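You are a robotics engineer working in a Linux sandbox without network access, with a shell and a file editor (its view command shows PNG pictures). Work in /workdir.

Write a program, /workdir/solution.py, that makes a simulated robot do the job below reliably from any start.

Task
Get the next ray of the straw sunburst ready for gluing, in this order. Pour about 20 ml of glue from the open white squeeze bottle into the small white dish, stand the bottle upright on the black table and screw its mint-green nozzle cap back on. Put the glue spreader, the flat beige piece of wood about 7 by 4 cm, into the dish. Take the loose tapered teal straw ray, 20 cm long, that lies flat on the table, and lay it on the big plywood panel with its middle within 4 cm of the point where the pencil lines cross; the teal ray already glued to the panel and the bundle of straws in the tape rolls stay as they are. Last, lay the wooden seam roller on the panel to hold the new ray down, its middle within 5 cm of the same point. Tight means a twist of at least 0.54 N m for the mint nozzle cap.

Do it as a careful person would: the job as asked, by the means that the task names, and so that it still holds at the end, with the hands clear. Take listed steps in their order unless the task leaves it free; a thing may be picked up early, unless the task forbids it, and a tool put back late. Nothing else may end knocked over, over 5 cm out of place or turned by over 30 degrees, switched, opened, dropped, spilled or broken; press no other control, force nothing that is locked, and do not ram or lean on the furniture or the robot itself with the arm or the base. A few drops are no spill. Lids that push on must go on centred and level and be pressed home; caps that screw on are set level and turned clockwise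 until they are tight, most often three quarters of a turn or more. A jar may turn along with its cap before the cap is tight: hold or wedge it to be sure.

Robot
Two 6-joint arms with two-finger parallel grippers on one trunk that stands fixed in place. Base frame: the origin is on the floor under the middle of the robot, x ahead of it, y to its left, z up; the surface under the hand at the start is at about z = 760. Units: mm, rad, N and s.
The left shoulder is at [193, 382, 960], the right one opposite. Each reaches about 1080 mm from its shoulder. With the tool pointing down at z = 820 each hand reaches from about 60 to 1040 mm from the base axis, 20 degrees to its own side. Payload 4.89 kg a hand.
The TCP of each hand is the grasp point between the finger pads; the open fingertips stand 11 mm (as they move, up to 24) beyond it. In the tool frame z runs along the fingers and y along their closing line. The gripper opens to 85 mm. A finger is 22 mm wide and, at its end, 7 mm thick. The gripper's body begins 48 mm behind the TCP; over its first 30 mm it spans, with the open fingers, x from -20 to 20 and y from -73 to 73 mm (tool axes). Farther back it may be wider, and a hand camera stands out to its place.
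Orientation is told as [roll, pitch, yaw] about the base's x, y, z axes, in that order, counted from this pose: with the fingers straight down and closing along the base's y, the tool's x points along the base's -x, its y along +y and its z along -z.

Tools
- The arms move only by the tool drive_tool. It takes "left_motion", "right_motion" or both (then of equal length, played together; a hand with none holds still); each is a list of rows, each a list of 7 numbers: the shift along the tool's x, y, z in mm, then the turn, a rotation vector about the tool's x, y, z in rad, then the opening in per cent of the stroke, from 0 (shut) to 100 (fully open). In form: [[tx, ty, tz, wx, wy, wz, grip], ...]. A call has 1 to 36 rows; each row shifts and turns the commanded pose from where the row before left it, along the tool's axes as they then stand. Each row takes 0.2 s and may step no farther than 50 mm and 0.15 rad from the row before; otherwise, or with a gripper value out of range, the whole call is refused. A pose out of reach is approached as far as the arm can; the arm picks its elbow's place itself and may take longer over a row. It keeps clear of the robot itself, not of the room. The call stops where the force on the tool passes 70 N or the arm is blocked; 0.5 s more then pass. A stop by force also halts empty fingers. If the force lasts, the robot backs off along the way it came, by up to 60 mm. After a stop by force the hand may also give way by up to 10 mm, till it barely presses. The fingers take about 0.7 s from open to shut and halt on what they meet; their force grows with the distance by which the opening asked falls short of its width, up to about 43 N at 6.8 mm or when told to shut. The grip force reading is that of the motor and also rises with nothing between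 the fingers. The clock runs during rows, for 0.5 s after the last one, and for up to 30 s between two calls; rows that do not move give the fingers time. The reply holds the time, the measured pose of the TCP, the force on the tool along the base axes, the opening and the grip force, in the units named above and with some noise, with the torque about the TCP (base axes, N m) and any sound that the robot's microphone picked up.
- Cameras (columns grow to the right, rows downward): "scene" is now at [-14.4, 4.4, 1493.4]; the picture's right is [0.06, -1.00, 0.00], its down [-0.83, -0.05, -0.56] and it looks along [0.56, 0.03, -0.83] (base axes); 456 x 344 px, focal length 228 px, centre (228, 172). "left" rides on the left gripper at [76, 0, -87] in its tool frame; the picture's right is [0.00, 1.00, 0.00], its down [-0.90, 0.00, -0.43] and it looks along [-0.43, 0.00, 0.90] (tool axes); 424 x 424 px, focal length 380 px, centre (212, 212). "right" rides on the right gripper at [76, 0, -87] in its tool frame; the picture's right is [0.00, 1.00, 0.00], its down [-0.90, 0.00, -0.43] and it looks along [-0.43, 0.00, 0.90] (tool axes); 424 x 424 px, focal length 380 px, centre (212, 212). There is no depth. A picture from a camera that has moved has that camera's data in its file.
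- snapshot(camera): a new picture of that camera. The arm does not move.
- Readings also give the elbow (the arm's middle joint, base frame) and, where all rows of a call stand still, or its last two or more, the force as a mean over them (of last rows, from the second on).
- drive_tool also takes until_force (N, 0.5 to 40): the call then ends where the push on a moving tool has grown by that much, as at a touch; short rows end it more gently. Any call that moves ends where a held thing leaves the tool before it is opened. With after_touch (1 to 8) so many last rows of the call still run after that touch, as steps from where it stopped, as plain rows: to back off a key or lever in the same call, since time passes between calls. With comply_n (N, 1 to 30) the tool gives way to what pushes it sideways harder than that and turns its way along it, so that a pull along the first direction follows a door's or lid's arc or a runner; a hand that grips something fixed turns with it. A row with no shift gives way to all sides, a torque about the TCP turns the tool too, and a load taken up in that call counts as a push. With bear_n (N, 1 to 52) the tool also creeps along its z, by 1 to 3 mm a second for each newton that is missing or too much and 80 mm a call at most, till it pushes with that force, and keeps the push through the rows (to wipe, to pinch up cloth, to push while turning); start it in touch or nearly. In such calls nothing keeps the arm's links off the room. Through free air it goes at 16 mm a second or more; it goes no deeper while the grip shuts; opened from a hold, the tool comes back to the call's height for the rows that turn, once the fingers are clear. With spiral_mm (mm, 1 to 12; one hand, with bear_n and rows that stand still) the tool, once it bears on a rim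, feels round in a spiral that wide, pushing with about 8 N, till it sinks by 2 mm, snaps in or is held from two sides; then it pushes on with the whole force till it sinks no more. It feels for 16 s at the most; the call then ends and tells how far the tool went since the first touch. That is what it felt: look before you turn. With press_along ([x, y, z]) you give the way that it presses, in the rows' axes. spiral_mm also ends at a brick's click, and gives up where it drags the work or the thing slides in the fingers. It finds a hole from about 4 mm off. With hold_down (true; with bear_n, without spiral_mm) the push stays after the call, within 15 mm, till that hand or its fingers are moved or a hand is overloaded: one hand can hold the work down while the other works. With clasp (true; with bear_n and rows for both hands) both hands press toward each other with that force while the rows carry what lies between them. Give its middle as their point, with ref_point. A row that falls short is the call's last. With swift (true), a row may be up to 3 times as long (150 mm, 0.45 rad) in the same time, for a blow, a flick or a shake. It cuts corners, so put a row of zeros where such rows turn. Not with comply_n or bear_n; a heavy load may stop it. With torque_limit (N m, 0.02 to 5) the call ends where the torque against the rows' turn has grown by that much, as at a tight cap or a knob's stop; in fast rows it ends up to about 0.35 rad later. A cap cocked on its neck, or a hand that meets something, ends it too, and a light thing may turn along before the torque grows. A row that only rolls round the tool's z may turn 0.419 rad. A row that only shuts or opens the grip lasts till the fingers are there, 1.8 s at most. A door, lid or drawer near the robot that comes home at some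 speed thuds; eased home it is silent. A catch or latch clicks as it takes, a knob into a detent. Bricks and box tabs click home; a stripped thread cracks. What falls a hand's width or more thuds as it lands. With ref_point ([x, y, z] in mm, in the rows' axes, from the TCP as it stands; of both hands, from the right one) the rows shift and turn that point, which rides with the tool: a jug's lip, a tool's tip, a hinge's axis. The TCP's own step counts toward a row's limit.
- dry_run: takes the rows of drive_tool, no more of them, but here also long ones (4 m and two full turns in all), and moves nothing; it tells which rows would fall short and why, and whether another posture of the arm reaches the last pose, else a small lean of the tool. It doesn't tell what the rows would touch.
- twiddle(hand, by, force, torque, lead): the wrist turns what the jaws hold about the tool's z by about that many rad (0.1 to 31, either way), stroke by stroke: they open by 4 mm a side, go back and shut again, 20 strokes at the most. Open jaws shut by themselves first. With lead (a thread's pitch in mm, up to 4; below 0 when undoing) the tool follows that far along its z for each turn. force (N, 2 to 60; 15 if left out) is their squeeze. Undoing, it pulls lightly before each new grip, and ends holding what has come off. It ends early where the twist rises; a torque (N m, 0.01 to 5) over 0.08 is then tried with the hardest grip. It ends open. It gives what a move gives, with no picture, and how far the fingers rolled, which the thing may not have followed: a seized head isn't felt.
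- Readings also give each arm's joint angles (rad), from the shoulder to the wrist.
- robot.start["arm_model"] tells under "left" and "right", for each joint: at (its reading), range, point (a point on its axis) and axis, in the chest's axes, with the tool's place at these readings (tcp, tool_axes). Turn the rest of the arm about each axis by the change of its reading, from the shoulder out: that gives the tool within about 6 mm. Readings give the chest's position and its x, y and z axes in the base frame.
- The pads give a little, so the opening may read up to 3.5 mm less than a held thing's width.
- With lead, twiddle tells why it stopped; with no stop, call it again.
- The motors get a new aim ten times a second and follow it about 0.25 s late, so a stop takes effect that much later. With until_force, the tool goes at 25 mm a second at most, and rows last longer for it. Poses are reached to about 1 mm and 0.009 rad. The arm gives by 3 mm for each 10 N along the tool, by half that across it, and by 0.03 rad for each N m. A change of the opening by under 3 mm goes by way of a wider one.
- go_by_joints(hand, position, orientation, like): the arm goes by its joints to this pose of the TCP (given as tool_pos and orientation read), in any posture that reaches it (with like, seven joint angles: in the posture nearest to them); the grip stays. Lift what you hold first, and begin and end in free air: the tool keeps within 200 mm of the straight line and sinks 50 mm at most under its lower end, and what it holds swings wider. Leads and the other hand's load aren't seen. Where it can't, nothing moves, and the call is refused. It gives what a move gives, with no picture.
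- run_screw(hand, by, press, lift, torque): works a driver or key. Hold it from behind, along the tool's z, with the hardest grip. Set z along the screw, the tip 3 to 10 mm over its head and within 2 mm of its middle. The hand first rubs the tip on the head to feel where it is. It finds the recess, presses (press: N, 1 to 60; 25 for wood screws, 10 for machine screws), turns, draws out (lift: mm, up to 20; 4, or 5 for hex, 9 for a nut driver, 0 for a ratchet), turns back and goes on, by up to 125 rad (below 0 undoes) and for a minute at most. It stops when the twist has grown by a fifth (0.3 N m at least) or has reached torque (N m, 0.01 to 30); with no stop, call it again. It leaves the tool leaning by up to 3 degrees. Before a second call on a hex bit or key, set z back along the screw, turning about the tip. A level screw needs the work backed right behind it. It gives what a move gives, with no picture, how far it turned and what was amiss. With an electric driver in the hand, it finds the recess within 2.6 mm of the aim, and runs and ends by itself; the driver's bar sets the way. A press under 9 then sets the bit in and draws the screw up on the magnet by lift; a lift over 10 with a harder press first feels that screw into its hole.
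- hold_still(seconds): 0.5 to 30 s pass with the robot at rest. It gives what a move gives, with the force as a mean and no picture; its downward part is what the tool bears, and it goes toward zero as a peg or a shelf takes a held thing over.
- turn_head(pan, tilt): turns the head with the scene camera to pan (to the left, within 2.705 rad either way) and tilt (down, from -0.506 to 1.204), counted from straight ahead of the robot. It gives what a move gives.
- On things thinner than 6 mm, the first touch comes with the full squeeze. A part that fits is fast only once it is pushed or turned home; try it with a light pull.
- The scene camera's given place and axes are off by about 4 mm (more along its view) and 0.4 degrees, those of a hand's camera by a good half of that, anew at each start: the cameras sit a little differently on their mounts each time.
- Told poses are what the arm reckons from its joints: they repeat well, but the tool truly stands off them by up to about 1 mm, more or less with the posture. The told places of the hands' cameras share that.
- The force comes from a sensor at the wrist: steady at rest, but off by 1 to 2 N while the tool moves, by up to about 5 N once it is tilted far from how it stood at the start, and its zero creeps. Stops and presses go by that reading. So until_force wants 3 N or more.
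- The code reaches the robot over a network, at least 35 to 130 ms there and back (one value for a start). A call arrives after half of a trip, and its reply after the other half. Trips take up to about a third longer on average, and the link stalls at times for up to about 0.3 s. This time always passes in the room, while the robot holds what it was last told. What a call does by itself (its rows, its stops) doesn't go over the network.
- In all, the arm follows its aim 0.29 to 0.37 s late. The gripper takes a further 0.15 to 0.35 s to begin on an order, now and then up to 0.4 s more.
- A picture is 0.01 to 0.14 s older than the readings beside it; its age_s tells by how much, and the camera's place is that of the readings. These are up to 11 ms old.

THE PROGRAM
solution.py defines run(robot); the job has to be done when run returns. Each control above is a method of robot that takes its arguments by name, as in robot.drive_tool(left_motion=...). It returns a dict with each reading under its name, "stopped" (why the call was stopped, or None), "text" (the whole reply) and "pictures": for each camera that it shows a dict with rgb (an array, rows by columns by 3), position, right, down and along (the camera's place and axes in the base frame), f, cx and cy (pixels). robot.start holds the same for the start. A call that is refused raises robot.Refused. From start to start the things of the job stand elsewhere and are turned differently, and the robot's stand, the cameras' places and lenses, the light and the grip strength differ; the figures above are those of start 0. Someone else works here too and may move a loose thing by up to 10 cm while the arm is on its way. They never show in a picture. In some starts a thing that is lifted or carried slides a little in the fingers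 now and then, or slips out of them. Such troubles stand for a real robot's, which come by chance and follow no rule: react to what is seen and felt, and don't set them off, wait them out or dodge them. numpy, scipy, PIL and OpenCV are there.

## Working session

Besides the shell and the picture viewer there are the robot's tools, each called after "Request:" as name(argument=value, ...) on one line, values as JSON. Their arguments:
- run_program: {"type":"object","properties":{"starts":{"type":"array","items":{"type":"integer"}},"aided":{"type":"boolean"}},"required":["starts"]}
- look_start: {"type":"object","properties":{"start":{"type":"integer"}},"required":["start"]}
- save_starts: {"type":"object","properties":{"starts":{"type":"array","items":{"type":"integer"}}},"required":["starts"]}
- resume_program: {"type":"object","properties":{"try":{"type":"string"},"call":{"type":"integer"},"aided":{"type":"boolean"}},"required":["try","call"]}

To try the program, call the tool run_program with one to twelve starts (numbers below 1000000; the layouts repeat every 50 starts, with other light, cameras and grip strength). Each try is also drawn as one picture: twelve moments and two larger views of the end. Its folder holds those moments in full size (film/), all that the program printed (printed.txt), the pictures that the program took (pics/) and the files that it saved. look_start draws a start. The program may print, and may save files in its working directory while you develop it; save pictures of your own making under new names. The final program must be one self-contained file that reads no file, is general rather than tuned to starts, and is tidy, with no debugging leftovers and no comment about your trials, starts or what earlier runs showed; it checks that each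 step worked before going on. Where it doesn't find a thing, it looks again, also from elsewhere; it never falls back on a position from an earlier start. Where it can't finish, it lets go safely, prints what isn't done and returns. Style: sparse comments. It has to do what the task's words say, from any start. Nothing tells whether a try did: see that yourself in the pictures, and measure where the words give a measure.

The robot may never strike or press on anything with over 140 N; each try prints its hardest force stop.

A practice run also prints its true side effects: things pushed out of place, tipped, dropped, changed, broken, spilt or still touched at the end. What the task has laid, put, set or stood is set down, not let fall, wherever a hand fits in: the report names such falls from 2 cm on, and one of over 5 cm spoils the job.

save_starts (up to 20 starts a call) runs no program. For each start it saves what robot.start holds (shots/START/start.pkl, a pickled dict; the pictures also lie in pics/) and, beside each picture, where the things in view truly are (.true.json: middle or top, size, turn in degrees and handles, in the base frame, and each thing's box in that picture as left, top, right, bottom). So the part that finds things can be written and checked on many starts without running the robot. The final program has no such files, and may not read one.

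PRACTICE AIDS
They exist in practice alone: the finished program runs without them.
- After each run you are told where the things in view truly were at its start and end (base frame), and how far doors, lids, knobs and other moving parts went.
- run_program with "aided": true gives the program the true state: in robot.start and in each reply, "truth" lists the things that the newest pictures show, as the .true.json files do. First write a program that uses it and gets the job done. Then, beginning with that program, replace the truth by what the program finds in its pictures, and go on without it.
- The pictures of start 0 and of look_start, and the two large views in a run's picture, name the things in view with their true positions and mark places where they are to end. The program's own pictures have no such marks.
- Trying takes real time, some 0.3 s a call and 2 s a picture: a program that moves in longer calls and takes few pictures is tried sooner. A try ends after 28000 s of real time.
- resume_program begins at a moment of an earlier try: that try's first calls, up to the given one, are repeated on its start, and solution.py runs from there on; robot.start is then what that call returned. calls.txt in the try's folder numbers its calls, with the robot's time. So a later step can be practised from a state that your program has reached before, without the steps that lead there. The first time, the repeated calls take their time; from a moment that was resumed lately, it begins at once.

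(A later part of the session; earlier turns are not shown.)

View /workdir/tmp.png

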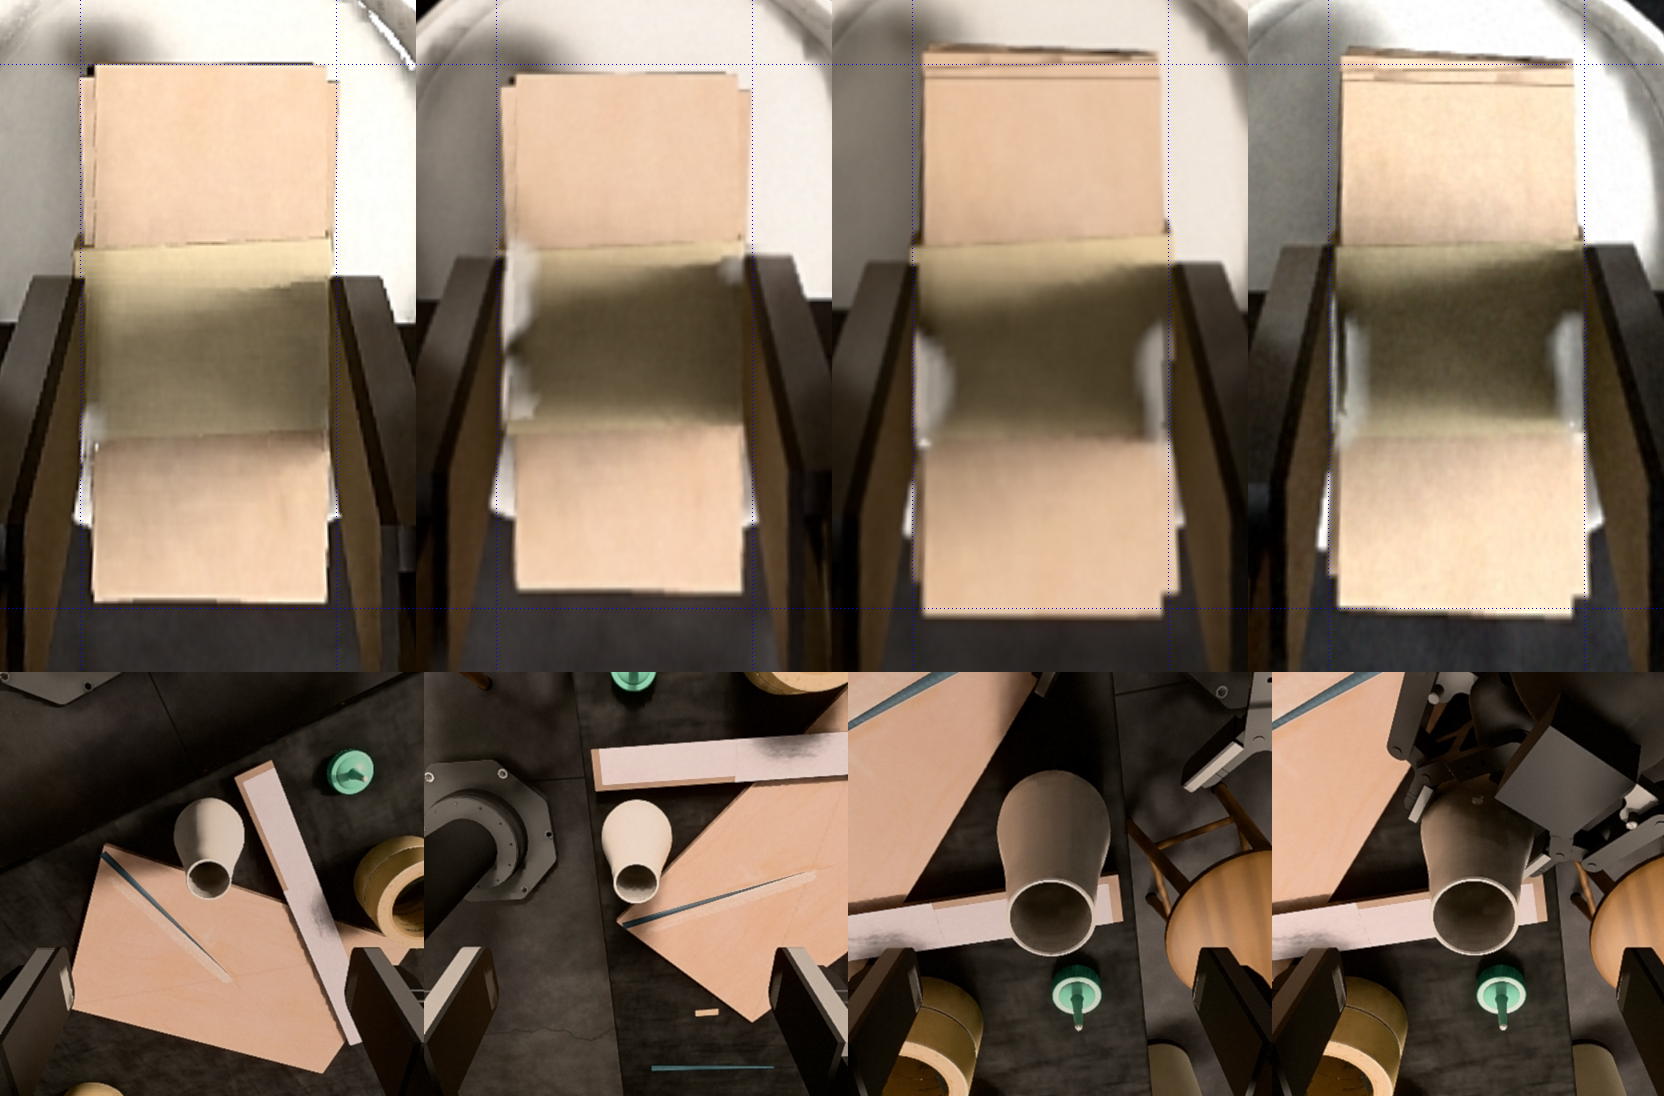

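```bash
cd /workdir; cat src/b_see.py; cat rq8.py; cat mk.sh
```

```text
class View:
    """A hand camera's picture, sorted into colours against the black table."""

    def __init__(self, picture, opening):
        self.origin = np.array(picture['position'], float)
        self.axes = np.array([picture[k] for k in ('right', 'down', 'along')], float)
        self.f, self.middle = picture['f'], np.array([picture['cx'], picture['cy']])
        self.rgb = np.asarray(picture['rgb'], np.float32)
        self.grey = self.rgb.mean(2)
        self.seen = self.past_fingers(self.grey.shape, opening)
        r, g, b = np.moveaxis(cv2.GaussianBlur(self.rgb, (0, 0), 0.8), 2, 0)
        value, least = np.maximum(np.maximum(r, g), b), np.minimum(np.minimum(r, g), b)
        split = cv2.threshold(value[self.seen].astype(np.uint8), 0, 1, cv2.THRESH_OTSU)[0]
        table = np.percentile(value[self.seen & (value <= split)], 60)
        bright = value > min(1.5 * table + 75, 190)
        # Warm light, as it shows on the table, takes blue and green from the straw.
        warmth = np.clip(np.median(((r + 8) / (b + 8))[self.seen & (value <= split)]), 1, 1.7)
        self.masks = {
            'thing': (value > 1.8 * table + 25) | (value - least > 0.4 * table + 14) | (g > 1.35 * r + 5),
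            'white': bright & (r < 1.25 * b) & (g < 1.12 * r) & (b < 1.2 * r),
            'mint': (g > 1.05 * r + 6) & (b > 1.03 * r) & (g > 0.97 * b) & (g > table + 20),
            'teal': ((b * warmth ** 0.6 > 1.2 * r + 7) & (b * warmth ** 0.25 > 0.97 * g)
                     & ((b * warmth ** 0.6 > table + 10) | (g > 1.5 * r + 8))),
            'beige': bright & (r > 0.98 * b) & (r < 1.75 * b) & (r > 0.97 * g),
            'wood': (r > 1.3 * b + 12) & (r > 1.08 * g) & (r < 1.9 * g) & (r > table + 18),
        }
        self.masks['wood'] |= ndimage.binary_closing(self.masks['wood'], iterations=4) & self.masks['thing']
        light = self.seen & (value > split)
        tint = (b + 20) / (r + 20)
        tint /= np.median(tint[light])
        black = (value < 0.3 * np.median(value[light])) & (g < 1.35 * r + 5)
        self.masks.update({'teal or beige': self.masks['teal'] | self.masks['beige'],
                           'bluer': (tint > 1.16) & ~black, 'yellower': tint < 0.87})

    def past_fingers(self, shape, opening):
        seen = np.ones(shape, np.uint8)
        half, tip = opening / 2, fingertip(opening)
        outline = [(half - 1, tip + 1), (half + 9, tip + 1), (half + 32, -48), (half - 2, -48)]
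        axes = np.array([[0, 1, 0], [-0.903, 0, -0.43], [-0.43, 0, 0.903]])
        for side in (-1, 1):
            d = (np.array([(x, side * y, z) for x in (-12, 12) for y, z in outline]) - CAMERA_AT) @ axes.T
            corners = self.middle + self.f * d[:, :2] / d[:, 2:]
            cv2.fillConvexPoly(seen, cv2.convexHull(corners.astype(np.int32)), 0)
        return seen > 0

    def sample(self, image, points, outside=0.0):
        d = (points - self.origin) @ self.axes.T
        uv = (self.middle - 0.5 + self.f * d[..., :2] / np.maximum(d[..., 2:], 1)).astype(np.float32)
        return cv2.remap(image.astype(np.float32), uv[..., 0], uv[..., 1], cv2.INTER_LINEAR,
                         borderValue=outside)

    def surely(self, colour, points):
        return self.sample(self.masks[colour] & self.seen, points)

    def maybe(self, colour, points):
        return self.sample(self.masks[colour] | ~self.seen, points, 1.0)

    def aim(self):
        """Where the picture's middle meets the table."""
        return (self.origin + self.axes[2] * (TABLE - self.origin[2]) / self.axes[2, 2])[:2]


class Mosaic:
    """Several views taken together, for a flat thing too big for one."""

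    def __init__(self, views):
        self.views = views

    def surely(self, colour, points):
        return np.max([view.surely(colour, points) for view in self.views], axis=0)

    def maybe(self, colour, points):
        return np.min([view.maybe(colour, points) for view in self.views], axis=0)


class Dimmed:
    """A view in which what lies inside an outline counts half for a shape and not against it."""

    def __init__(self, view, outline, place):
        self.view, self.outside = view, lambda points: distance_to(outline, *place, points) > 0

    def surely(self, colour, points):
        return self.view.surely(colour, points) * (1 + self.outside(points).astype(np.float32)) / 2

    def maybe(self, colour, points):
        return self.view.maybe(colour, points) * self.outside(points)


def plane(centre, half, step):
    """A function that gives a square grid of points at any height."""
    offsets = np.arange(-int(half / step), int(half / step) + 1) * step
    x, y = np.meshgrid(centre[0] + offsets, centre[1] + offsets, indexing='ij')
    return lambda z: np.dstack([x, y, np.full_like(x, z)])


def look_up(values, grid, points):
    """The values of a square grid's cells nearest to the points."""
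    cells = (points - grid[0, 0, :2]) / norm(grid[1, 0] - grid[0, 0])
    return ndimage.map_coordinates(values, cells.T, order=0, mode='nearest')


def box(u0, u1, half, taper=0.0, aside=0.0):
    return lambda u, v: np.maximum(np.maximum(u0 - u, u - u1), abs(v - aside) - half + taper * u)


def disc(radius):
    return lambda u, v: np.hypot(u, v) - radius


class Shape:
    """Outlines as signed distances: the colour is wanted inside each and not in a band round it."""

    def __init__(self, colour, height, parts, size, period, enough, step=3.0, band=(3, 9), foil=None, strict=1):
        self.colour, self.z, self.parts, self.size = colour, TABLE + height, parts, size
        self.period, self.enough, self.step, self.band = period, enough, step, band
        self.foil, self.strict = foil or colour, strict

    def kernels(self, step, angle):
        grid = plane((0, 0), self.size + self.band[1], step)(0)
        distances = [part(grid @ heading(angle), grid @ heading(angle + np.pi / 2)) for part in self.parts]
        nearest = np.min(distances, axis=0)
        for d in distances:
            inner = np.clip(0.5 - d / step, 0, 1)
            outer = np.clip(0.5 + np.minimum(nearest - self.band[0], self.band[1] - d) / step, 0, 1)
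            yield [(k / k.sum()).astype(np.float32) for k in (inner, outer)]

    def scores(self, view, grid, step, angles):
        inside, outside = view.surely(self.colour, grid(self.z)), self.strict * view.maybe(self.foil, grid(self.z))
        for angle in angles:
            yield np.min([cv2.filter2D(inside, -1, inner) - cv2.filter2D(outside, -1, outer)
                          for inner, outer in self.kernels(step, angle)], axis=0)

    def best(self, view, centre, half, step, angles):
        edge = int((self.size + self.band[1]) / step)
        grid = plane(centre, half + edge * step, step)
        found = (-np.inf, None, None)
        for angle, score in zip(angles, self.scores(view, grid, step, angles)):
            score = ndimage.gaussian_filter(score, 0.7)[edge:-edge, edge:-edge]
            if score.max() > found[0]:
                i, j = np.add(np.unravel_index(score.argmax(), score.shape), edge)
                found = (score.max(), grid(0)[i, j, :2], angle)
        return found

    def match(self, view, near=None, within=420, facing=None):
        """(score, middle, heading) of the best match."""
        near = view.aim() if near is None else near
        pitch = 1.6 * self.step / self.size
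        angles = np.arange(0, self.period, pitch) if self.period else [0.0]
        if facing is not None:
            angles = facing + np.arange(-0.35, 0.35, pitch)
        _, xy, angle = self.best(view, near, within, self.step, angles)
        angles = angle + pitch * np.linspace(-1, 1, 9) if self.period else [0.0]
        return self.best(view, xy, 3 * self.step, self.step / 3, angles)


class Mouth(Shape):
    """The bottle's mouth: a thin white ring round a darker hole."""

    def scores(self, view, grid, step, angles):
        points, score = grid(self.z), 0
        white = view.grey * (view.seen & ~view.masks['mint'] & ~view.masks['wood'])
        for angle in np.linspace(0, 2 * np.pi, 20, endpoint=False):
            ring = view.sample(white, points + 16.1 * heading(angle))
            for radius, weight in ((12.5, 0.7), (20, 0.3)):
                beside = view.sample(view.grey, points + radius * heading(angle))
                score = score + weight * np.clip(4 * (ring - beside) / (ring + 40), -1, 1)
        yield score / 20


RAY_OUTLINE = [box(-100, 100, 2.6, 0.02)]
# The wheel's two sides count by themselves, which tells the roller from other tools' handles.
ROLLER_OUTLINE = [box(-72, 35, 12), box(49, 80, 19), box(51, 78, 3.5, aside=15.5), box(51, 78, 3.5, aside=-15.5)]
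SHAPES = {
    'bottle': Mouth('white', BOTTLE_HEIGHT, None, 1, 0, 0.58, 1.5),
    'dish': Shape('white', 24, [disc(DISH_RADIUS)], 47, 0, 0.72, 2.0),
    'cap': Shape('mint', 15, [disc(CAP_RADIUS)], 22, 0, 0.72, 2.0),
    'spreader': Shape('beige', 3, [box(-34, 34, 16)], 38, np.pi, 0.78),
    'roller': Shape('wood', 14, ROLLER_OUTLINE, 82, 2 * np.pi, 0.62, 4.0, (5, 11)),
    'ray': Shape('teal', 0, RAY_OUTLINE, 101, 2 * np.pi, 0.5, foil='teal or beige', strict=2),
}
PANEL_OUTLINE = box(-201, 201, 125)
PANEL = Shape('beige', 9, [PANEL_OUTLINE], 237, np.pi, 0.5, 7.0, (5, 25))
GLUED_OUTLINE = box(-3, 260, 6, -0.035)  # from the cross outward
RAY_ON_PANEL = Shape('bluer', 9, RAY_OUTLINE, 101, 2 * np.pi, 0.66, strict=2)
ROLLER_ON_PANEL = Shape('yellower', 23, ROLLER_OUTLINE, 82, 2 * np.pi, 0.4, 4.0, (7, 13))


def distance_to(outline, middle, angle, points):
    offset = points[..., :2] - middle
    return outline(offset @ heading(angle)[:2], offset @ heading(angle + np.pi / 2)[:2])


def pencil_cross(view, middle, angle):
    """Where the two pencilled diagonals meet, near the panel's middle; None if they don't show."""
    along, aside = np.arange(-110, 110, 1.0), np.arange(-30, 30, 0.5)
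    normals, offsets = [], []
    for diagonal in (angle + np.arctan2(125, 201), angle - np.arctan2(125, 201)):
        lines = []
        for a in diagonal + deg(np.arange(-4, 4.1, 0.5)):
            points = at(middle, PANEL_TOP) + along[:, None, None] * heading(a) \
                + aside[:, None] * heading(a + np.pi / 2)
            ridge = ndimage.gaussian_filter1d(view.sample(view.grey, points), 2, axis=1, order=2)
            ridge = np.clip(ridge, -0.4, 0.4) * (view.sample(view.seen, points) > 0.99)
            profile = ridge.mean(0)[8:-8]
            lines.append((profile.max(), aside[8 + profile.argmax()], a))
        strength, offset, a = max(lines)
        if strength < 0.08:
            return None
        normals.append(heading(a + np.pi / 2)[:2])
        offsets.append(offset)
    return middle + np.linalg.solve(normals, offsets)


def spokes(middle, radii, heights, angles):
    """Points on a surface of revolution, one row for each angle."""
    return np.dstack([middle[0] + np.outer(np.cos(angles), radii), middle[1] + np.outer(np.sin(angles), radii),
                      np.broadcast_to(heights, (len(angles), len(radii)))])


def fit_rim(view, near, facing, radius_play):
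    """The dish's middle from the arc of its rim toward a heading, and the share of that arc that shows."""
    angles, circle = facing + deg(np.arange(-99, 100, 3)), np.append(near, DISH_RADIUS)
    for play in (9, 2.5):
        points = spokes(circle, circle[2] + np.arange(-play, play, 0.1), TABLE + DISH_HEIGHT, angles)
        fall = -ndimage.gaussian_filter1d(view.sample(view.grey, points), 4, axis=1, order=1)
        edge = points[np.arange(len(angles)), fall.argmax(1), :2]
        fit = least_squares(lambda c: norm(edge - c[:2], axis=1) - c[2], circle, loss='cauchy', f_scale=0.5,
                            bounds=np.array([-1, 1])[:, None] * (np.inf, np.inf, radius_play) + (0, 0, DISH_RADIUS))
        circle = fit.x
    return circle[:2], np.mean((abs(fit.fun) < 0.8) & (fall.max(1) > 0.8))


def new_at_rim(view, before, dish):
    """The points of a beige thing that has come to lie over or against the dish's rim, or None."""
    grid = plane(dish, 120, 2.0)(TABLE + DISH_HEIGHT)
    beyond = norm(grid[..., :2] - dish, axis=2) - DISH_RADIUS
    new = (view.surely('beige', grid) > 0.5) & ~ndimage.binary_dilation(before.maybe('thing', grid) > 0.5)
    labels = ndimage.label(ndimage.binary_opening(new & (beyond > 3), np.ones((3, 3))))[0]
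    patches = [grid[labels == label][:, :2] for label in np.unique(labels[beyond < 14]) if label]
    return max((points for points in patches if 30 < len(points) < 650), key=len, default=None)


def held_spreader(view, top, angle):
    """The middle of the spreader in the fingers, from its ends and the sides of its near half."""
    tint = np.log((view.rgb[..., 0] + 12) / (view.rgb[..., 2] + 12))

    def off_centre(line, direction, half):
        out = half + np.arange(-9, 9, 0.1)
        edges = [ndimage.gaussian_filter1d(view.sample(tint, line[:, None] + out[:, None] * way).mean(0), 5, order=1)
                 for way in (direction, -direction)]
        first, second = (out[edge.argmin()] for edge in edges)
        return direction * (first - second) / 2 if abs(first + second - 2 * half) < 7 else 0

    along, aside, spread = heading(angle), heading(angle + np.pi / 2), np.linspace(-6, 6, 13)[:, None]
    return (top + off_centre(top + spread * aside, along, 34) + off_centre(top + (spread - 24) * along, aside, 16))[:2]


def edge_across(view):
    """The strength of a sharp edge that crosses the upper middle of the picture."""
    rows, columns = view.grey.shape
    strip = np.log(view.grey[:2 * rows // 3, 3 * columns // 8:5 * columns // 8] + 40)
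    fine, coarse = (ndimage.gaussian_filter(strip, (width, 3), order=(1, 0)) for width in (1.5, 6))
    return np.percentile(abs(fine - coarse)[6:-6].max(0), 25)


def glue_in_dish(view, near):
    """The dish's middle and its content in ml, from the glue's edge on the far wall; None where unseen."""
    far = bearing(near - view.origin[:2])
    middle, share = fit_rim(view, near, far, 0.01)
    if share < 0.45:
        return None, None
    heights = np.arange(7, 23, 0.1)
    radii = DISH_FOOT + DISH_FLARE * heights
    wall = view.sample(np.log1p(view.grey), spokes(middle, radii, TABLE + heights, far + deg(np.arange(-42, 54))))
    fall = -ndimage.gaussian_filter1d(wall.reshape(8, 12, -1).mean(1), 4, axis=1, order=1)
    # The topmost clear edge counts; a lower one is the border of the wall's shadow on the glue.
    least = np.maximum(0.35 * fall.max(1, keepdims=True), max(0.35 * np.median(fall.max(1)), 0.004))
    edges = (fall == ndimage.maximum_filter1d(fall, 9, axis=1)) & (fall > least)
    if edges.any(1).sum() < 3:
        return middle, None
    radius = np.median((edges * radii).max(1)[edges.any(1)])
    return middle, np.pi * (radius ** 3 - DISH_FOOT ** 3) / (3000 * DISH_FLARE)


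class Space:
    """Where tall things may stand: bulky columns that no picture has shown to be bare table."""
    STEP = 15.0

    def __init__(self):
        self.corner = np.array([350, -550, TABLE + 35])
        self.points = self.corner + self.STEP * np.moveaxis(np.indices((56, 112, 16)), 0, -1)
        self.free = np.zeros(self.points.shape[:3], bool)
        self.sighted = np.zeros_like(self.free)
        self.clearance = None

    def carve(self, view):
        # Small dark patches may be the inside of a hollow thing.
        patches = ndimage.label(view.seen & ~ndimage.binary_dilation(view.masks['thing'], iterations=3))[0]
        areas = np.bincount(patches.ravel()) * ((view.origin[2] - TABLE) / view.f) ** 2
        points = self.points.reshape(len(self.points), -1, 3)
        self.free |= view.sample((patches > 0) & (areas[patches] > 15000), points).reshape(self.free.shape) > 0.5
        self.sighted |= view.sample(view.seen, points).reshape(self.free.shape) > 0.5

    def update(self, panel, known):
        hull = ~self.free & self.sighted[..., :1] & (distance_to(PANEL_OUTLINE, *panel, self.points) > 15)
        away = np.min([norm(self.points[..., :2] - xy, axis=-1) for xy in known], axis=0, initial=np.inf)
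        solid = np.logical_and.accumulate(hull & (away > 65), axis=2)
        solid = ndimage.binary_opening(solid, (norm(plane((0, 0), 2, 1)(0), axis=2) < 2.3)[..., None])
        # What is tall may overhang its foot.
        tall = np.broadcast_to(solid[..., 6:7], solid.shape)
        tall = ndimage.binary_dilation(tall, np.ones((3, 3, 1)), iterations=4, mask=hull & self.sighted & (away > 25))
        solid |= np.logical_or.accumulate(tall[..., ::-1], axis=2)[..., ::-1]
        self.clearance = ndimage.distance_transform_edt(~solid) * self.STEP

    def crowding(self, hand, p, R, load, posts):
        """How deep the arm and its load (balls in the tool frame) come into tall things and posts."""
        found = posture(hand, p, R)
        if found is None:
            return np.inf
        balls = [(p + R @ offset, radius) for offset, radius in HAND_BALLS + list(load)]
        points, radii = map(np.array, zip(*balls, *((point, 55) for point in found[1])))
        cells = (points - self.corner) / self.STEP
        room = ndimage.map_coordinates(self.clearance, cells.T, order=1, mode='nearest')
        room += self.STEP * np.maximum(cells[:, 2] - self.free.shape[2], 0)
        for xy, radius, height in posts:
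            beside, above = norm(points[:, :2] - xy, axis=1) - radius, points[:, 2] - TABLE - height
            room = np.minimum(room, np.hypot(np.maximum(beside, 0), np.maximum(above, 0)))
        return np.maximum(radii + 15 - room, 0).sum()


HAND_BALLS = [((0, 0, 0), 25), ((0, 42, -55), 25), ((0, -42, -55), 25), (CAMERA_AT, 30),
              ((-45, 0, -100), 28), ((0, 0, -120), 42), ((0, 0, -180), 42), ((0, 0, -242), 50)]
from lv import *
ims=[]
for f in ('410/pics/237','407/pics/225','412/pics/263','435/pics/217'):
    d=ld(f'runs/044_start{f}_left.png');v=View(d,32);A=np.array([d['right'],d['down'],d['along']])
    R=A.T@np.array([[0,1,0],[-.903,0,-.43],[-.43,0,.903]]);p=d['position']-R@CAMERA_AT
    tip=p+R[:,2]*(tip_depth(R,32)-2)/-R[2,2];angle=bearing(-R[:,0]);top=at(tip,tip[2]+2)
    h=held_spreader(v,top,angle)
    u,w=np.meshgrid(np.arange(-42,42,.125),np.arange(-26,26,.125),indexing='ij')
    P=at(h,top[2])+u[...,None]*heading(angle)+w[...,None]*heading(angle+np.pi/2)
    im=np.dstack([v.sample(v.rgb[...,k],P) for k in range(3)]).astype(np.uint8)
    for x in (8,76): im[x*8,::4]=(0,0,255)
    for y in (10,42): im[::4,y*8]=(0,0,255)
    ims.append(im)
top=np.hstack(ims)
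row=np.hstack([ld(f'runs/044_start421/pics/{k}_left.png')['rgb'] for k in (198,200,206,209)])[:,:top.shape[1]]
Image.fromarray(np.vstack([top,row])).save('tmp.png')
for k in (191,198,200,206,209,211,219,221,227,230,233,240,242,248,255,257,380,387,389,391,397,400,402,406):
    d=ld(f'runs/044_start421/pics/{k}_left.png');v=View(d,85)
    s,xy,_=SHAPES['bottle'].match(v,np.array([500.,215]),40);print(k,d['position'],'%.2f'%s,xy)
#!/bin/bash
cd /workdir; cat src/*.py "$@" > solution.py; python -m py_compile solution.py
```

```bash
cd /workdir; cat src/a_geom.py src/d_bench.py; cat lv.py
```

```text
"""Pour glue, cap the bottle, put the spreader in the dish, lay the straw ray and the roller."""
import contextlib
import functools
import itertools

import cv2
import numpy as np
from scipy import ndimage
from scipy.optimize import least_squares
from scipy.spatial.transform import Rotation

# Sizes in mm. Profiles are (height, radius).
TABLE = 760.0
PANEL_TOP = TABLE + 9
BOTTLE = np.array([(0, 28), (10, 31.5), (20, 34), (35, 35.5), (45, 35), (55, 33), (70, 29.5),
                   (90, 25.3), (110, 21.7), (128, 18.5), (132, 17.3), (146, 17.3)])
BOTTLE_HEIGHT, NECK_RADIUS = BOTTLE[-1]
DISH_HEIGHT, DISH_RADIUS, DISH_FOOT, DISH_FLARE = 26.5, 46.1, 30.75, 0.5
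CAP_RADIUS = 21.0

UP = np.array([0.0, 0.0, 1.0])
FINGERS_DOWN = np.diag([-1.0, 1.0, -1.0])
CAMERA_AT = np.array([76.0, 0.0, -87.0])
STROKE = 85.0
JOINT_LOW = np.array([-2.967, -1.658, 0.035, -1.152, -2.967, -3.054])
JOINT_HIGH = np.array([2.967, 1.955, 2.862, 4.765, 2.6, 3.054])  # past 2.6, wide-open fingers meet the wrist
deg = np.radians
norm = np.linalg.norm


class Trouble(Exception):
    """A step did not work."""


def at(xy, z):
    return np.array([xy[0], xy[1], z], float)


def heading(angle):
    return np.array([np.cos(angle), np.sin(angle), 0.0])


def bearing(v):
    return np.arctan2(v[1], v[0])


def wrap(angle):
    return (angle + np.pi) % (2 * np.pi) - np.pi


def turn(axis, angle):
    c, s = np.cos(angle), np.sin(angle)
    return np.array({'x': [[1, 0, 0], [0, c, -s], [0, s, c]],
                     'y': [[c, 0, s], [0, 1, 0], [-s, 0, c]],
                     'z': [[c, -s, 0], [s, c, 0], [0, 0, 1]]}[axis])


def tool(yaw, lean=0.0, roll=0.0):
    """Fingers down, then leaning toward the heading yaw; the camera is on the rear side."""
    return turn('z', yaw) @ turn('x', roll) @ turn('y', -lean) @ FINGERS_DOWN


def fingertip(opening):
    """How far the fingertips stand beyond the TCP."""
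    return 57.15 * np.sqrt(1 - (opening / 114.3 - 0.103) ** 2) - 32.85


def tip_depth(R, opening):
    """How far the lowest corner of the fingers lies under the TCP."""
    return 11 * abs(R[2, 0]) + (opening / 2 + 7) * abs(R[2, 1]) - fingertip(opening) * R[2, 2]


def shoulder(hand):
    return np.array([60.0, 420.0 if hand == 'left' else -420.0, 960.0])


def posture(hand, p, R):
    """Joint angles and the wrist's and elbow's places for a tool pose, or None."""
    s = -1 if hand == 'left' else 1
    base, z = shoulder(hand), R[:, 2]
    wrist = p - 242 * z
    reach = norm((wrist - base)[:2])
    if reach < 140:
        return None
    pan = bearing(wrist - base) - np.arcsin(s * 134 / reach)
    ahead, across = heading(pan), heading(pan + np.pi / 2)
    link = np.cross(z, across)
    sine = norm(link)
    link /= sine
    knuckle = wrist - 100 * link - s * 134 * across
    u, v = (knuckle - base) @ ahead, (knuckle - base)[2]
    cosine = (u * u + v * v - 425 ** 2 - 392 ** 2) / (2 * 425 * 392)
    if abs(cosine) > 1:
        return None
    bend = np.arccos(cosine)
    lift = np.arctan2(u, v) - np.arctan2(392 * np.sin(bend), 425 + 392 * cosine)
    pitch = (lift + bend - np.arctan2(-link[2], link @ ahead) + 1.335) % (2 * np.pi) - 1.335
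    q = np.array([s * pan, lift, bend, pitch, np.arctan2(sine, s * z @ across),
                  np.arctan2(s * np.cross(-link, R[:, 0]) @ z, -link @ R[:, 0])])
    elbow = base + 425 * (np.sin(lift) * ahead + np.cos(lift) * UP)
    return q, [wrist - 100 * link, knuckle, (2 * knuckle + elbow) / 3]


def pose_at(hand, q):
    s = -1 if hand == 'left' else 1
    ahead, across = heading(s * q[0]), heading(s * q[0] + np.pi / 2)
    pitch = q[1] + q[2] - q[3]
    link = np.cos(pitch) * ahead - np.sin(pitch) * UP
    z = np.cos(q[4]) * s * across + np.sin(q[4]) * np.cross(across, link)
    x = -link * np.cos(q[5]) + s * np.sin(q[5]) * np.cross(z, -link)
    arm = sum(length * (np.sin(a) * ahead + np.cos(a) * UP) for length, a in ((425, q[1]), (392, q[1] + q[2])))
    return shoulder(hand) + arm + s * 134 * across + 100 * link + 242 * z, np.c_[x, np.cross(z, x), z]


def margin(hand, *poses):
    """Least room to a joint limit or a straight wrist over the poses; below 0 is out of reach."""
    room = np.inf
    for p, R in poses:
        found = posture(hand, p, R)
        if found is None:
            return -1.0
        q = found[0]
        room = min(room, (q - JOINT_LOW).min(), (JOINT_HIGH - q).min(), q[4] - 0.1)
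    return room


CRUISE = TABLE + 330
REST = {'left': np.array([380.0, 600.0, TABLE + 380]), 'right': np.array([350.0, -480.0, TABLE + 380])}
SURVEY = {'right': [(480, 30), (480, -260)], 'left': [(480, 230), (480, 900), (480, 620)]}
LOW_VIEW = np.array([420.0, 440.0, TABLE + 230]), tool(0, deg(25))
SEARCH = [np.array([x, y], float) for x in (560, 880) for y in (-300, -50, 200, 450, 700, 900)]
SEARCH_HEIGHT = 410.0
POSTS = {'bottle': (35, 185), 'dish': (47, 27), 'cap': (21, 52)}


def cheapest(options, cost, what, fits=lambda option: True):
    costs = [cost(option) for option in options]
    for index in np.argsort(costs, kind='stable')[:40]:
        if np.isfinite(costs[index]) and fits(options[index]):
            return options[index]
    raise Trouble(f'there is no way to {what}')


class Bench:
    """The two hands and what is known of the table."""

    def __init__(self, robot):
        self.link = Link(robot)
        self.hands = {name: Hand(self.link, name) for name in ('left', 'right')}
        self.left, self.right = self.hands.values()
        self.space = Space()
        self.places = {}
        self.panel = self.edge = self.glued = None

    def rest(self, hand):
        if norm(hand.pose()[0] - REST[hand.name]) > 20:
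            hand.rise(CRUISE)
            hand.travel((REST[hand.name], tool(0)))

    def take_turn(self, name):
        """The named hand, with the other one out of its way."""
        self.rest(self.right if name == 'left' else self.left)
        return self.hands[name]

    def nearer_hand(self, xy):
        return self.take_turn('left' if xy[1] > 50 else 'right')

    def approach(self, hand, p, R):
        """Comes down from above to a pose in free air."""
        here, facing = hand.pose()
        if norm(here - p) > 160 or np.trace(facing.T @ R) < 2.9:
            hand.rise(CRUISE - 50)
            inward = heading(bearing(shoulder(hand.name) - p))
            ups = [at(p, max(p[2], CRUISE - 50)) + d * inward for d in range(0, 300, 15)]
            hand.travel((next((up for up in ups if margin(hand.name, (up, R)) > 0.08), p), R), (p, R))
        else:
            hand.go((p, R))

    def look_at(self, hand, xy, height=CRUISE - TABLE, swing=0.0):
        """A view from above, leaning outward where the place is far."""
        out = bearing(xy - shoulder(hand.name)[:2])
        for lean in deg([0, 10, 20, 30, 40, 50]):
            R = tool(out, lean) @ turn('z', swing)
            p = at(xy, TABLE) - height / np.cos(lean) * R[:, 2] + 0.15 * height * R[:, 0]
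            if margin(hand.name, (p, R)) > 0.2:
                break
        if not hand.holds():
            hand.asked = STROKE
        self.approach(hand, p, R)
        view = hand.look()
        self.space.carve(view)
        return view

    def over_panel(self, xy, angle, offsets):
        """How far points along a line lie inside the panel's outline."""
        return -distance_to(PANEL_OUTLINE, *self.panel, at(xy, TABLE) + np.outer(offsets, heading(angle)))

    def match(self, name, view, near, within, facing=None):
        """A thing's best match on the table or, where it may have got there, on the panel."""
        found = [SHAPES[name].match(view, near, within, facing)]
        if name == 'roller' and name in self.places and found[0][0] < SHAPES[name].enough:
            found.append(ROLLER_ON_PANEL.match(view, self.places[name][0], min(within, 50), facing))
        if name == 'ray' and self.glued is not None:
            score, xy, angle = RAY_ON_PANEL.match(Dimmed(view, GLUED_OUTLINE, self.glued), near, within, facing)
            if score >= RAY_ON_PANEL.enough and self.over_panel(xy, angle, range(-100, 101, 20)).max() > -15:
                found.append((score, xy, angle))
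        return max(found, key=lambda match: match[0])

    def spot(self, name, view, near, within):
        score, xy, angle = self.match(name, view, near, within)
        expected = name in self.places and norm(xy - self.places[name][0]) < 25
        if score < SHAPES[name].enough * (0.92 if expected else 1):
            return False
        self.places[name] = xy, angle
        return True

    def survey(self):
        views = []
        for name, stops in SURVEY.items():
            for xy in stops:
                self.hands[name].travel((at(xy, TABLE + SEARCH_HEIGHT), tool(0)))
                views.append(self.hands[name].look())
                self.space.carve(views[-1])
        self.left.travel(LOW_VIEW)
        self.space.carve(self.left.look())
        for name, shape in SHAPES.items():
            score, xy, angle = max((shape.match(view) for view in views), key=lambda found: found[0])
            if score >= shape.enough:
                self.places[name] = xy, angle
        for xy in [None] + SEARCH:
            if xy is not None:
                views.append(self.look_at(self.nearer_hand(xy), xy, SEARCH_HEIGHT))
            score, middle, angle = PANEL.match(Mosaic(views), (750, 250), 400)
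            if score >= PANEL.enough:
                self.panel = middle, angle
                return
        raise Trouble('the panel was not found')

    def find(self, name, hand=None):
        """Looks for a thing where it was last seen, then round that place, then all over the table."""
        last = self.places[name][0] if name in self.places else self.panel[0] + (400, 0)
        spots = [(last, CRUISE - TABLE, swing) for swing in (0.0, 1.2, -1.2) if name in self.places]
        spots += [(xy, SEARCH_HEIGHT, 0.0) for xy in sorted(SEARCH, key=lambda xy: norm(xy - last))]
        known = dict(self.places)
        for xy, height, swing in spots:
            if self.spot(name, self.look_at(hand or self.nearer_hand(xy), xy, height, swing), xy, 220):
                # What shows off to one side is checked from straight above.
                now = self.places[name][0]
                if norm(now - xy) < 60 or self.spot(name, self.look_at(hand or self.nearer_hand(now), now), now, 40):
                    return self.places[name]
                self.places = dict(known)
        raise Trouble(f'the {name} was not found')

    def feel_edge(self):
        """Touches the table's front edge with the shut fingers."""
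        hand, (middle, angle) = self.take_turn('right'), self.panel
        front = middle[0] - 201 * abs(np.cos(angle)) - 125 * abs(np.sin(angle))
        hand.asked = 0
        for x in front - np.arange(45, 250, 60):
            self.approach(hand, np.array([x, middle[1] - 270, TABLE + 60]), tool(0))
            if not hand.feel(-48 * UP) and hand.feel(np.array([100.0, 0, 0])):
                self.edge = hand.pose()[0][0] + 11
                hand.shift(np.array([-20.0, 0, 0]))
                return hand.shift(80 * UP)
            hand.shift(60 * UP)
        raise Trouble("the table's edge was not found")

    def bare_room(self, views, grid):
        """For each point of a grid on the table, how far the nearest thing or the front edge is."""
        taken = ndimage.binary_opening(Mosaic(views).maybe('thing', grid) > 0.5, np.ones((2, 2)))
        taken |= grid[..., 0] < self.edge
        return ndimage.distance_transform_edt(np.pad(~taken, 1))[1:-1, 1:-1] * norm(grid[1, 0] - grid[0, 0])

    def map_tall_things(self):
        self.space.update(self.panel, [self.places[name][0] for name in POSTS if name in self.places])

    def crowding(self, hand, poses, load=(), but=()):
        posts = [(self.places[name][0], *size) for name, size in POSTS.items()
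                 if name in self.places and name not in but]
        return sum(self.space.crowding(hand.name, p, R, load, posts) for p, R in poses)

    def strain(self, hand, poses, load=(), but=()):
        """The cost of poses: nearness to the arm's limits and to things."""
        room = margin(hand.name, *poses)
        return np.inf if room < 0.1 else 100 * max(0.4 - room, 0) + self.crowding(hand, poses, load, but)

    def carry(self, hand, p1, R1, load, but=()):
        """Takes the held thing to a pose, low and level, by the way with most room."""
        p0, R0 = hand.pose()
        swing = bearing((R1 @ R0.T)[:, 0])
        across = heading(bearing(p1 - p0) + np.pi / 2)

        def way(spin, aside, lift):
            return [(p0 + t * (p1 - p0) + aside * np.sin(np.pi * t) * across + lift * min(1, 6 * t, 6 - 6 * t) * UP,
                     turn('z', (t - 1) * spin) @ R1) for t in np.linspace(0, 1, 13)[1:]]

        def cost(option):
            poses = way(*option)
            if margin(hand.name, *poses) < 0.05:
                return np.inf
            if np.abs(np.diff([posture(hand.name, *pose)[0] for pose in [(p0, R0)] + poses], axis=0)).max() > 2:
                return np.inf
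            return 0.2 * abs(option[1]) + 0.6 * option[2] + self.crowding(hand, poses, load, but)

        options = list(itertools.product((swing, swing - np.copysign(2 * np.pi, swing)),
                                         (0, 60, -60, 120, -120, 180, -180), (0, 35, 70, 150, 260)))
        hand.go(*way(*cheapest(options, cost, 'carry it')), step=28, angle=0.13)

    def put_back(self, hand):
        p, R = hand.taken_at
        if norm((hand.pose()[0] - p)[:2]) > 10:
            itself = [name for name, (xy, _) in self.places.items() if norm(xy - p[:2]) < 50]
            with contextlib.suppress(Trouble):
                self.carry(hand, p + 40 * UP, R, [((0, 0, 20), 35)], itself)
        hand.feel(min(p[2] - hand.pose()[0][2] - 5, -5) * UP)

    def let_go(self):
        """Sets held things back down where they were taken, opens the hands and draws them clear."""
        for hand in sorted(self.hands.values(), key=Hand.holds):
            with contextlib.suppress(Trouble):
                if hand.holds() and norm(hand.pose()[0] - hand.taken_at[0]) > 5:
                    self.put_back(hand)
                hand.release(min(hand.opening() + 16, STROKE))
                p, R = hand.pose()
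                if p[2] < TABLE + 220:
                    hand.shift(-50 * R[:, 2], step=15)
            with contextlib.suppress(Trouble):
                self.rest(hand)
from tools import *
from solution import *
import sys
np.set_printoptions(suppress=True,precision=2,linewidth=200)
def ld(f):
    d=json.load(open(f[:-4]+'.json'));d={k:(np.array(v,float) if isinstance(v,list) else v) for k,v in d.items()};d['rgb']=np.array(Image.open(f).convert('RGB'));return d
def level(f,c=None,show=None):
    d=ld(f);v=View(d,32)
    if c is None:
        X=unproj(d,212.,228.,786.5);c=X[:2]
    near=bearing(d['position'][:2]-c);ang=near+deg(np.arange(-105,106,3))
    r0=46.1
    for play in (8,2.5):
        radii=np.arange(r0-play,r0+play,.1);P=spokes(c,radii,786.5,ang)
        fall=-ndimage.gaussian_filter1d(v.sample(v.grey,P),4,axis=1,order=1)
        e=P[np.arange(len(ang)),fall.argmax(1),:2]
        x=least_squares(lambda m:norm(e-m[:2],axis=1)-m[2],[*c,r0],loss='cauchy',f_scale=.4).x;c,r0=x[:2],x[2]
    k=46.1/r0;d2=dict(d);d2['position']=at(c,786.5)+(d['position']-at(c,786.5))*k;v=View(d2,32)
    ang=near+deg(np.arange(-110,110,1));H=np.arange(7,24,.05)
    W=v.sample(v.grey,spokes(c,DISH_FOOT+DISH_FLARE*H,760+H,ang))
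    G=ndimage.gaussian_filter1d(W.reshape(-1,5,len(H)).mean(1),7,axis=1,order=1)
    h=H[20+G[:,20:-20].argmin(1)]
    side=np.r_[h[:10],h[-10:]]
    print(f,'rim',x,'h',h.round(1),'\n  side median',np.median(h[:10]),np.median(h[-10:]),'mid',np.median(h[10:-10]))
    return cv2.resize(np.clip((W.T[::-1]-W.min())*255/(W.max()-W.min()),0,255).astype(np.uint8),(660,340))
if __name__=='__main__':
    sheet([level(f) for f in sys.argv[1:]],2,'tmp.png')
```

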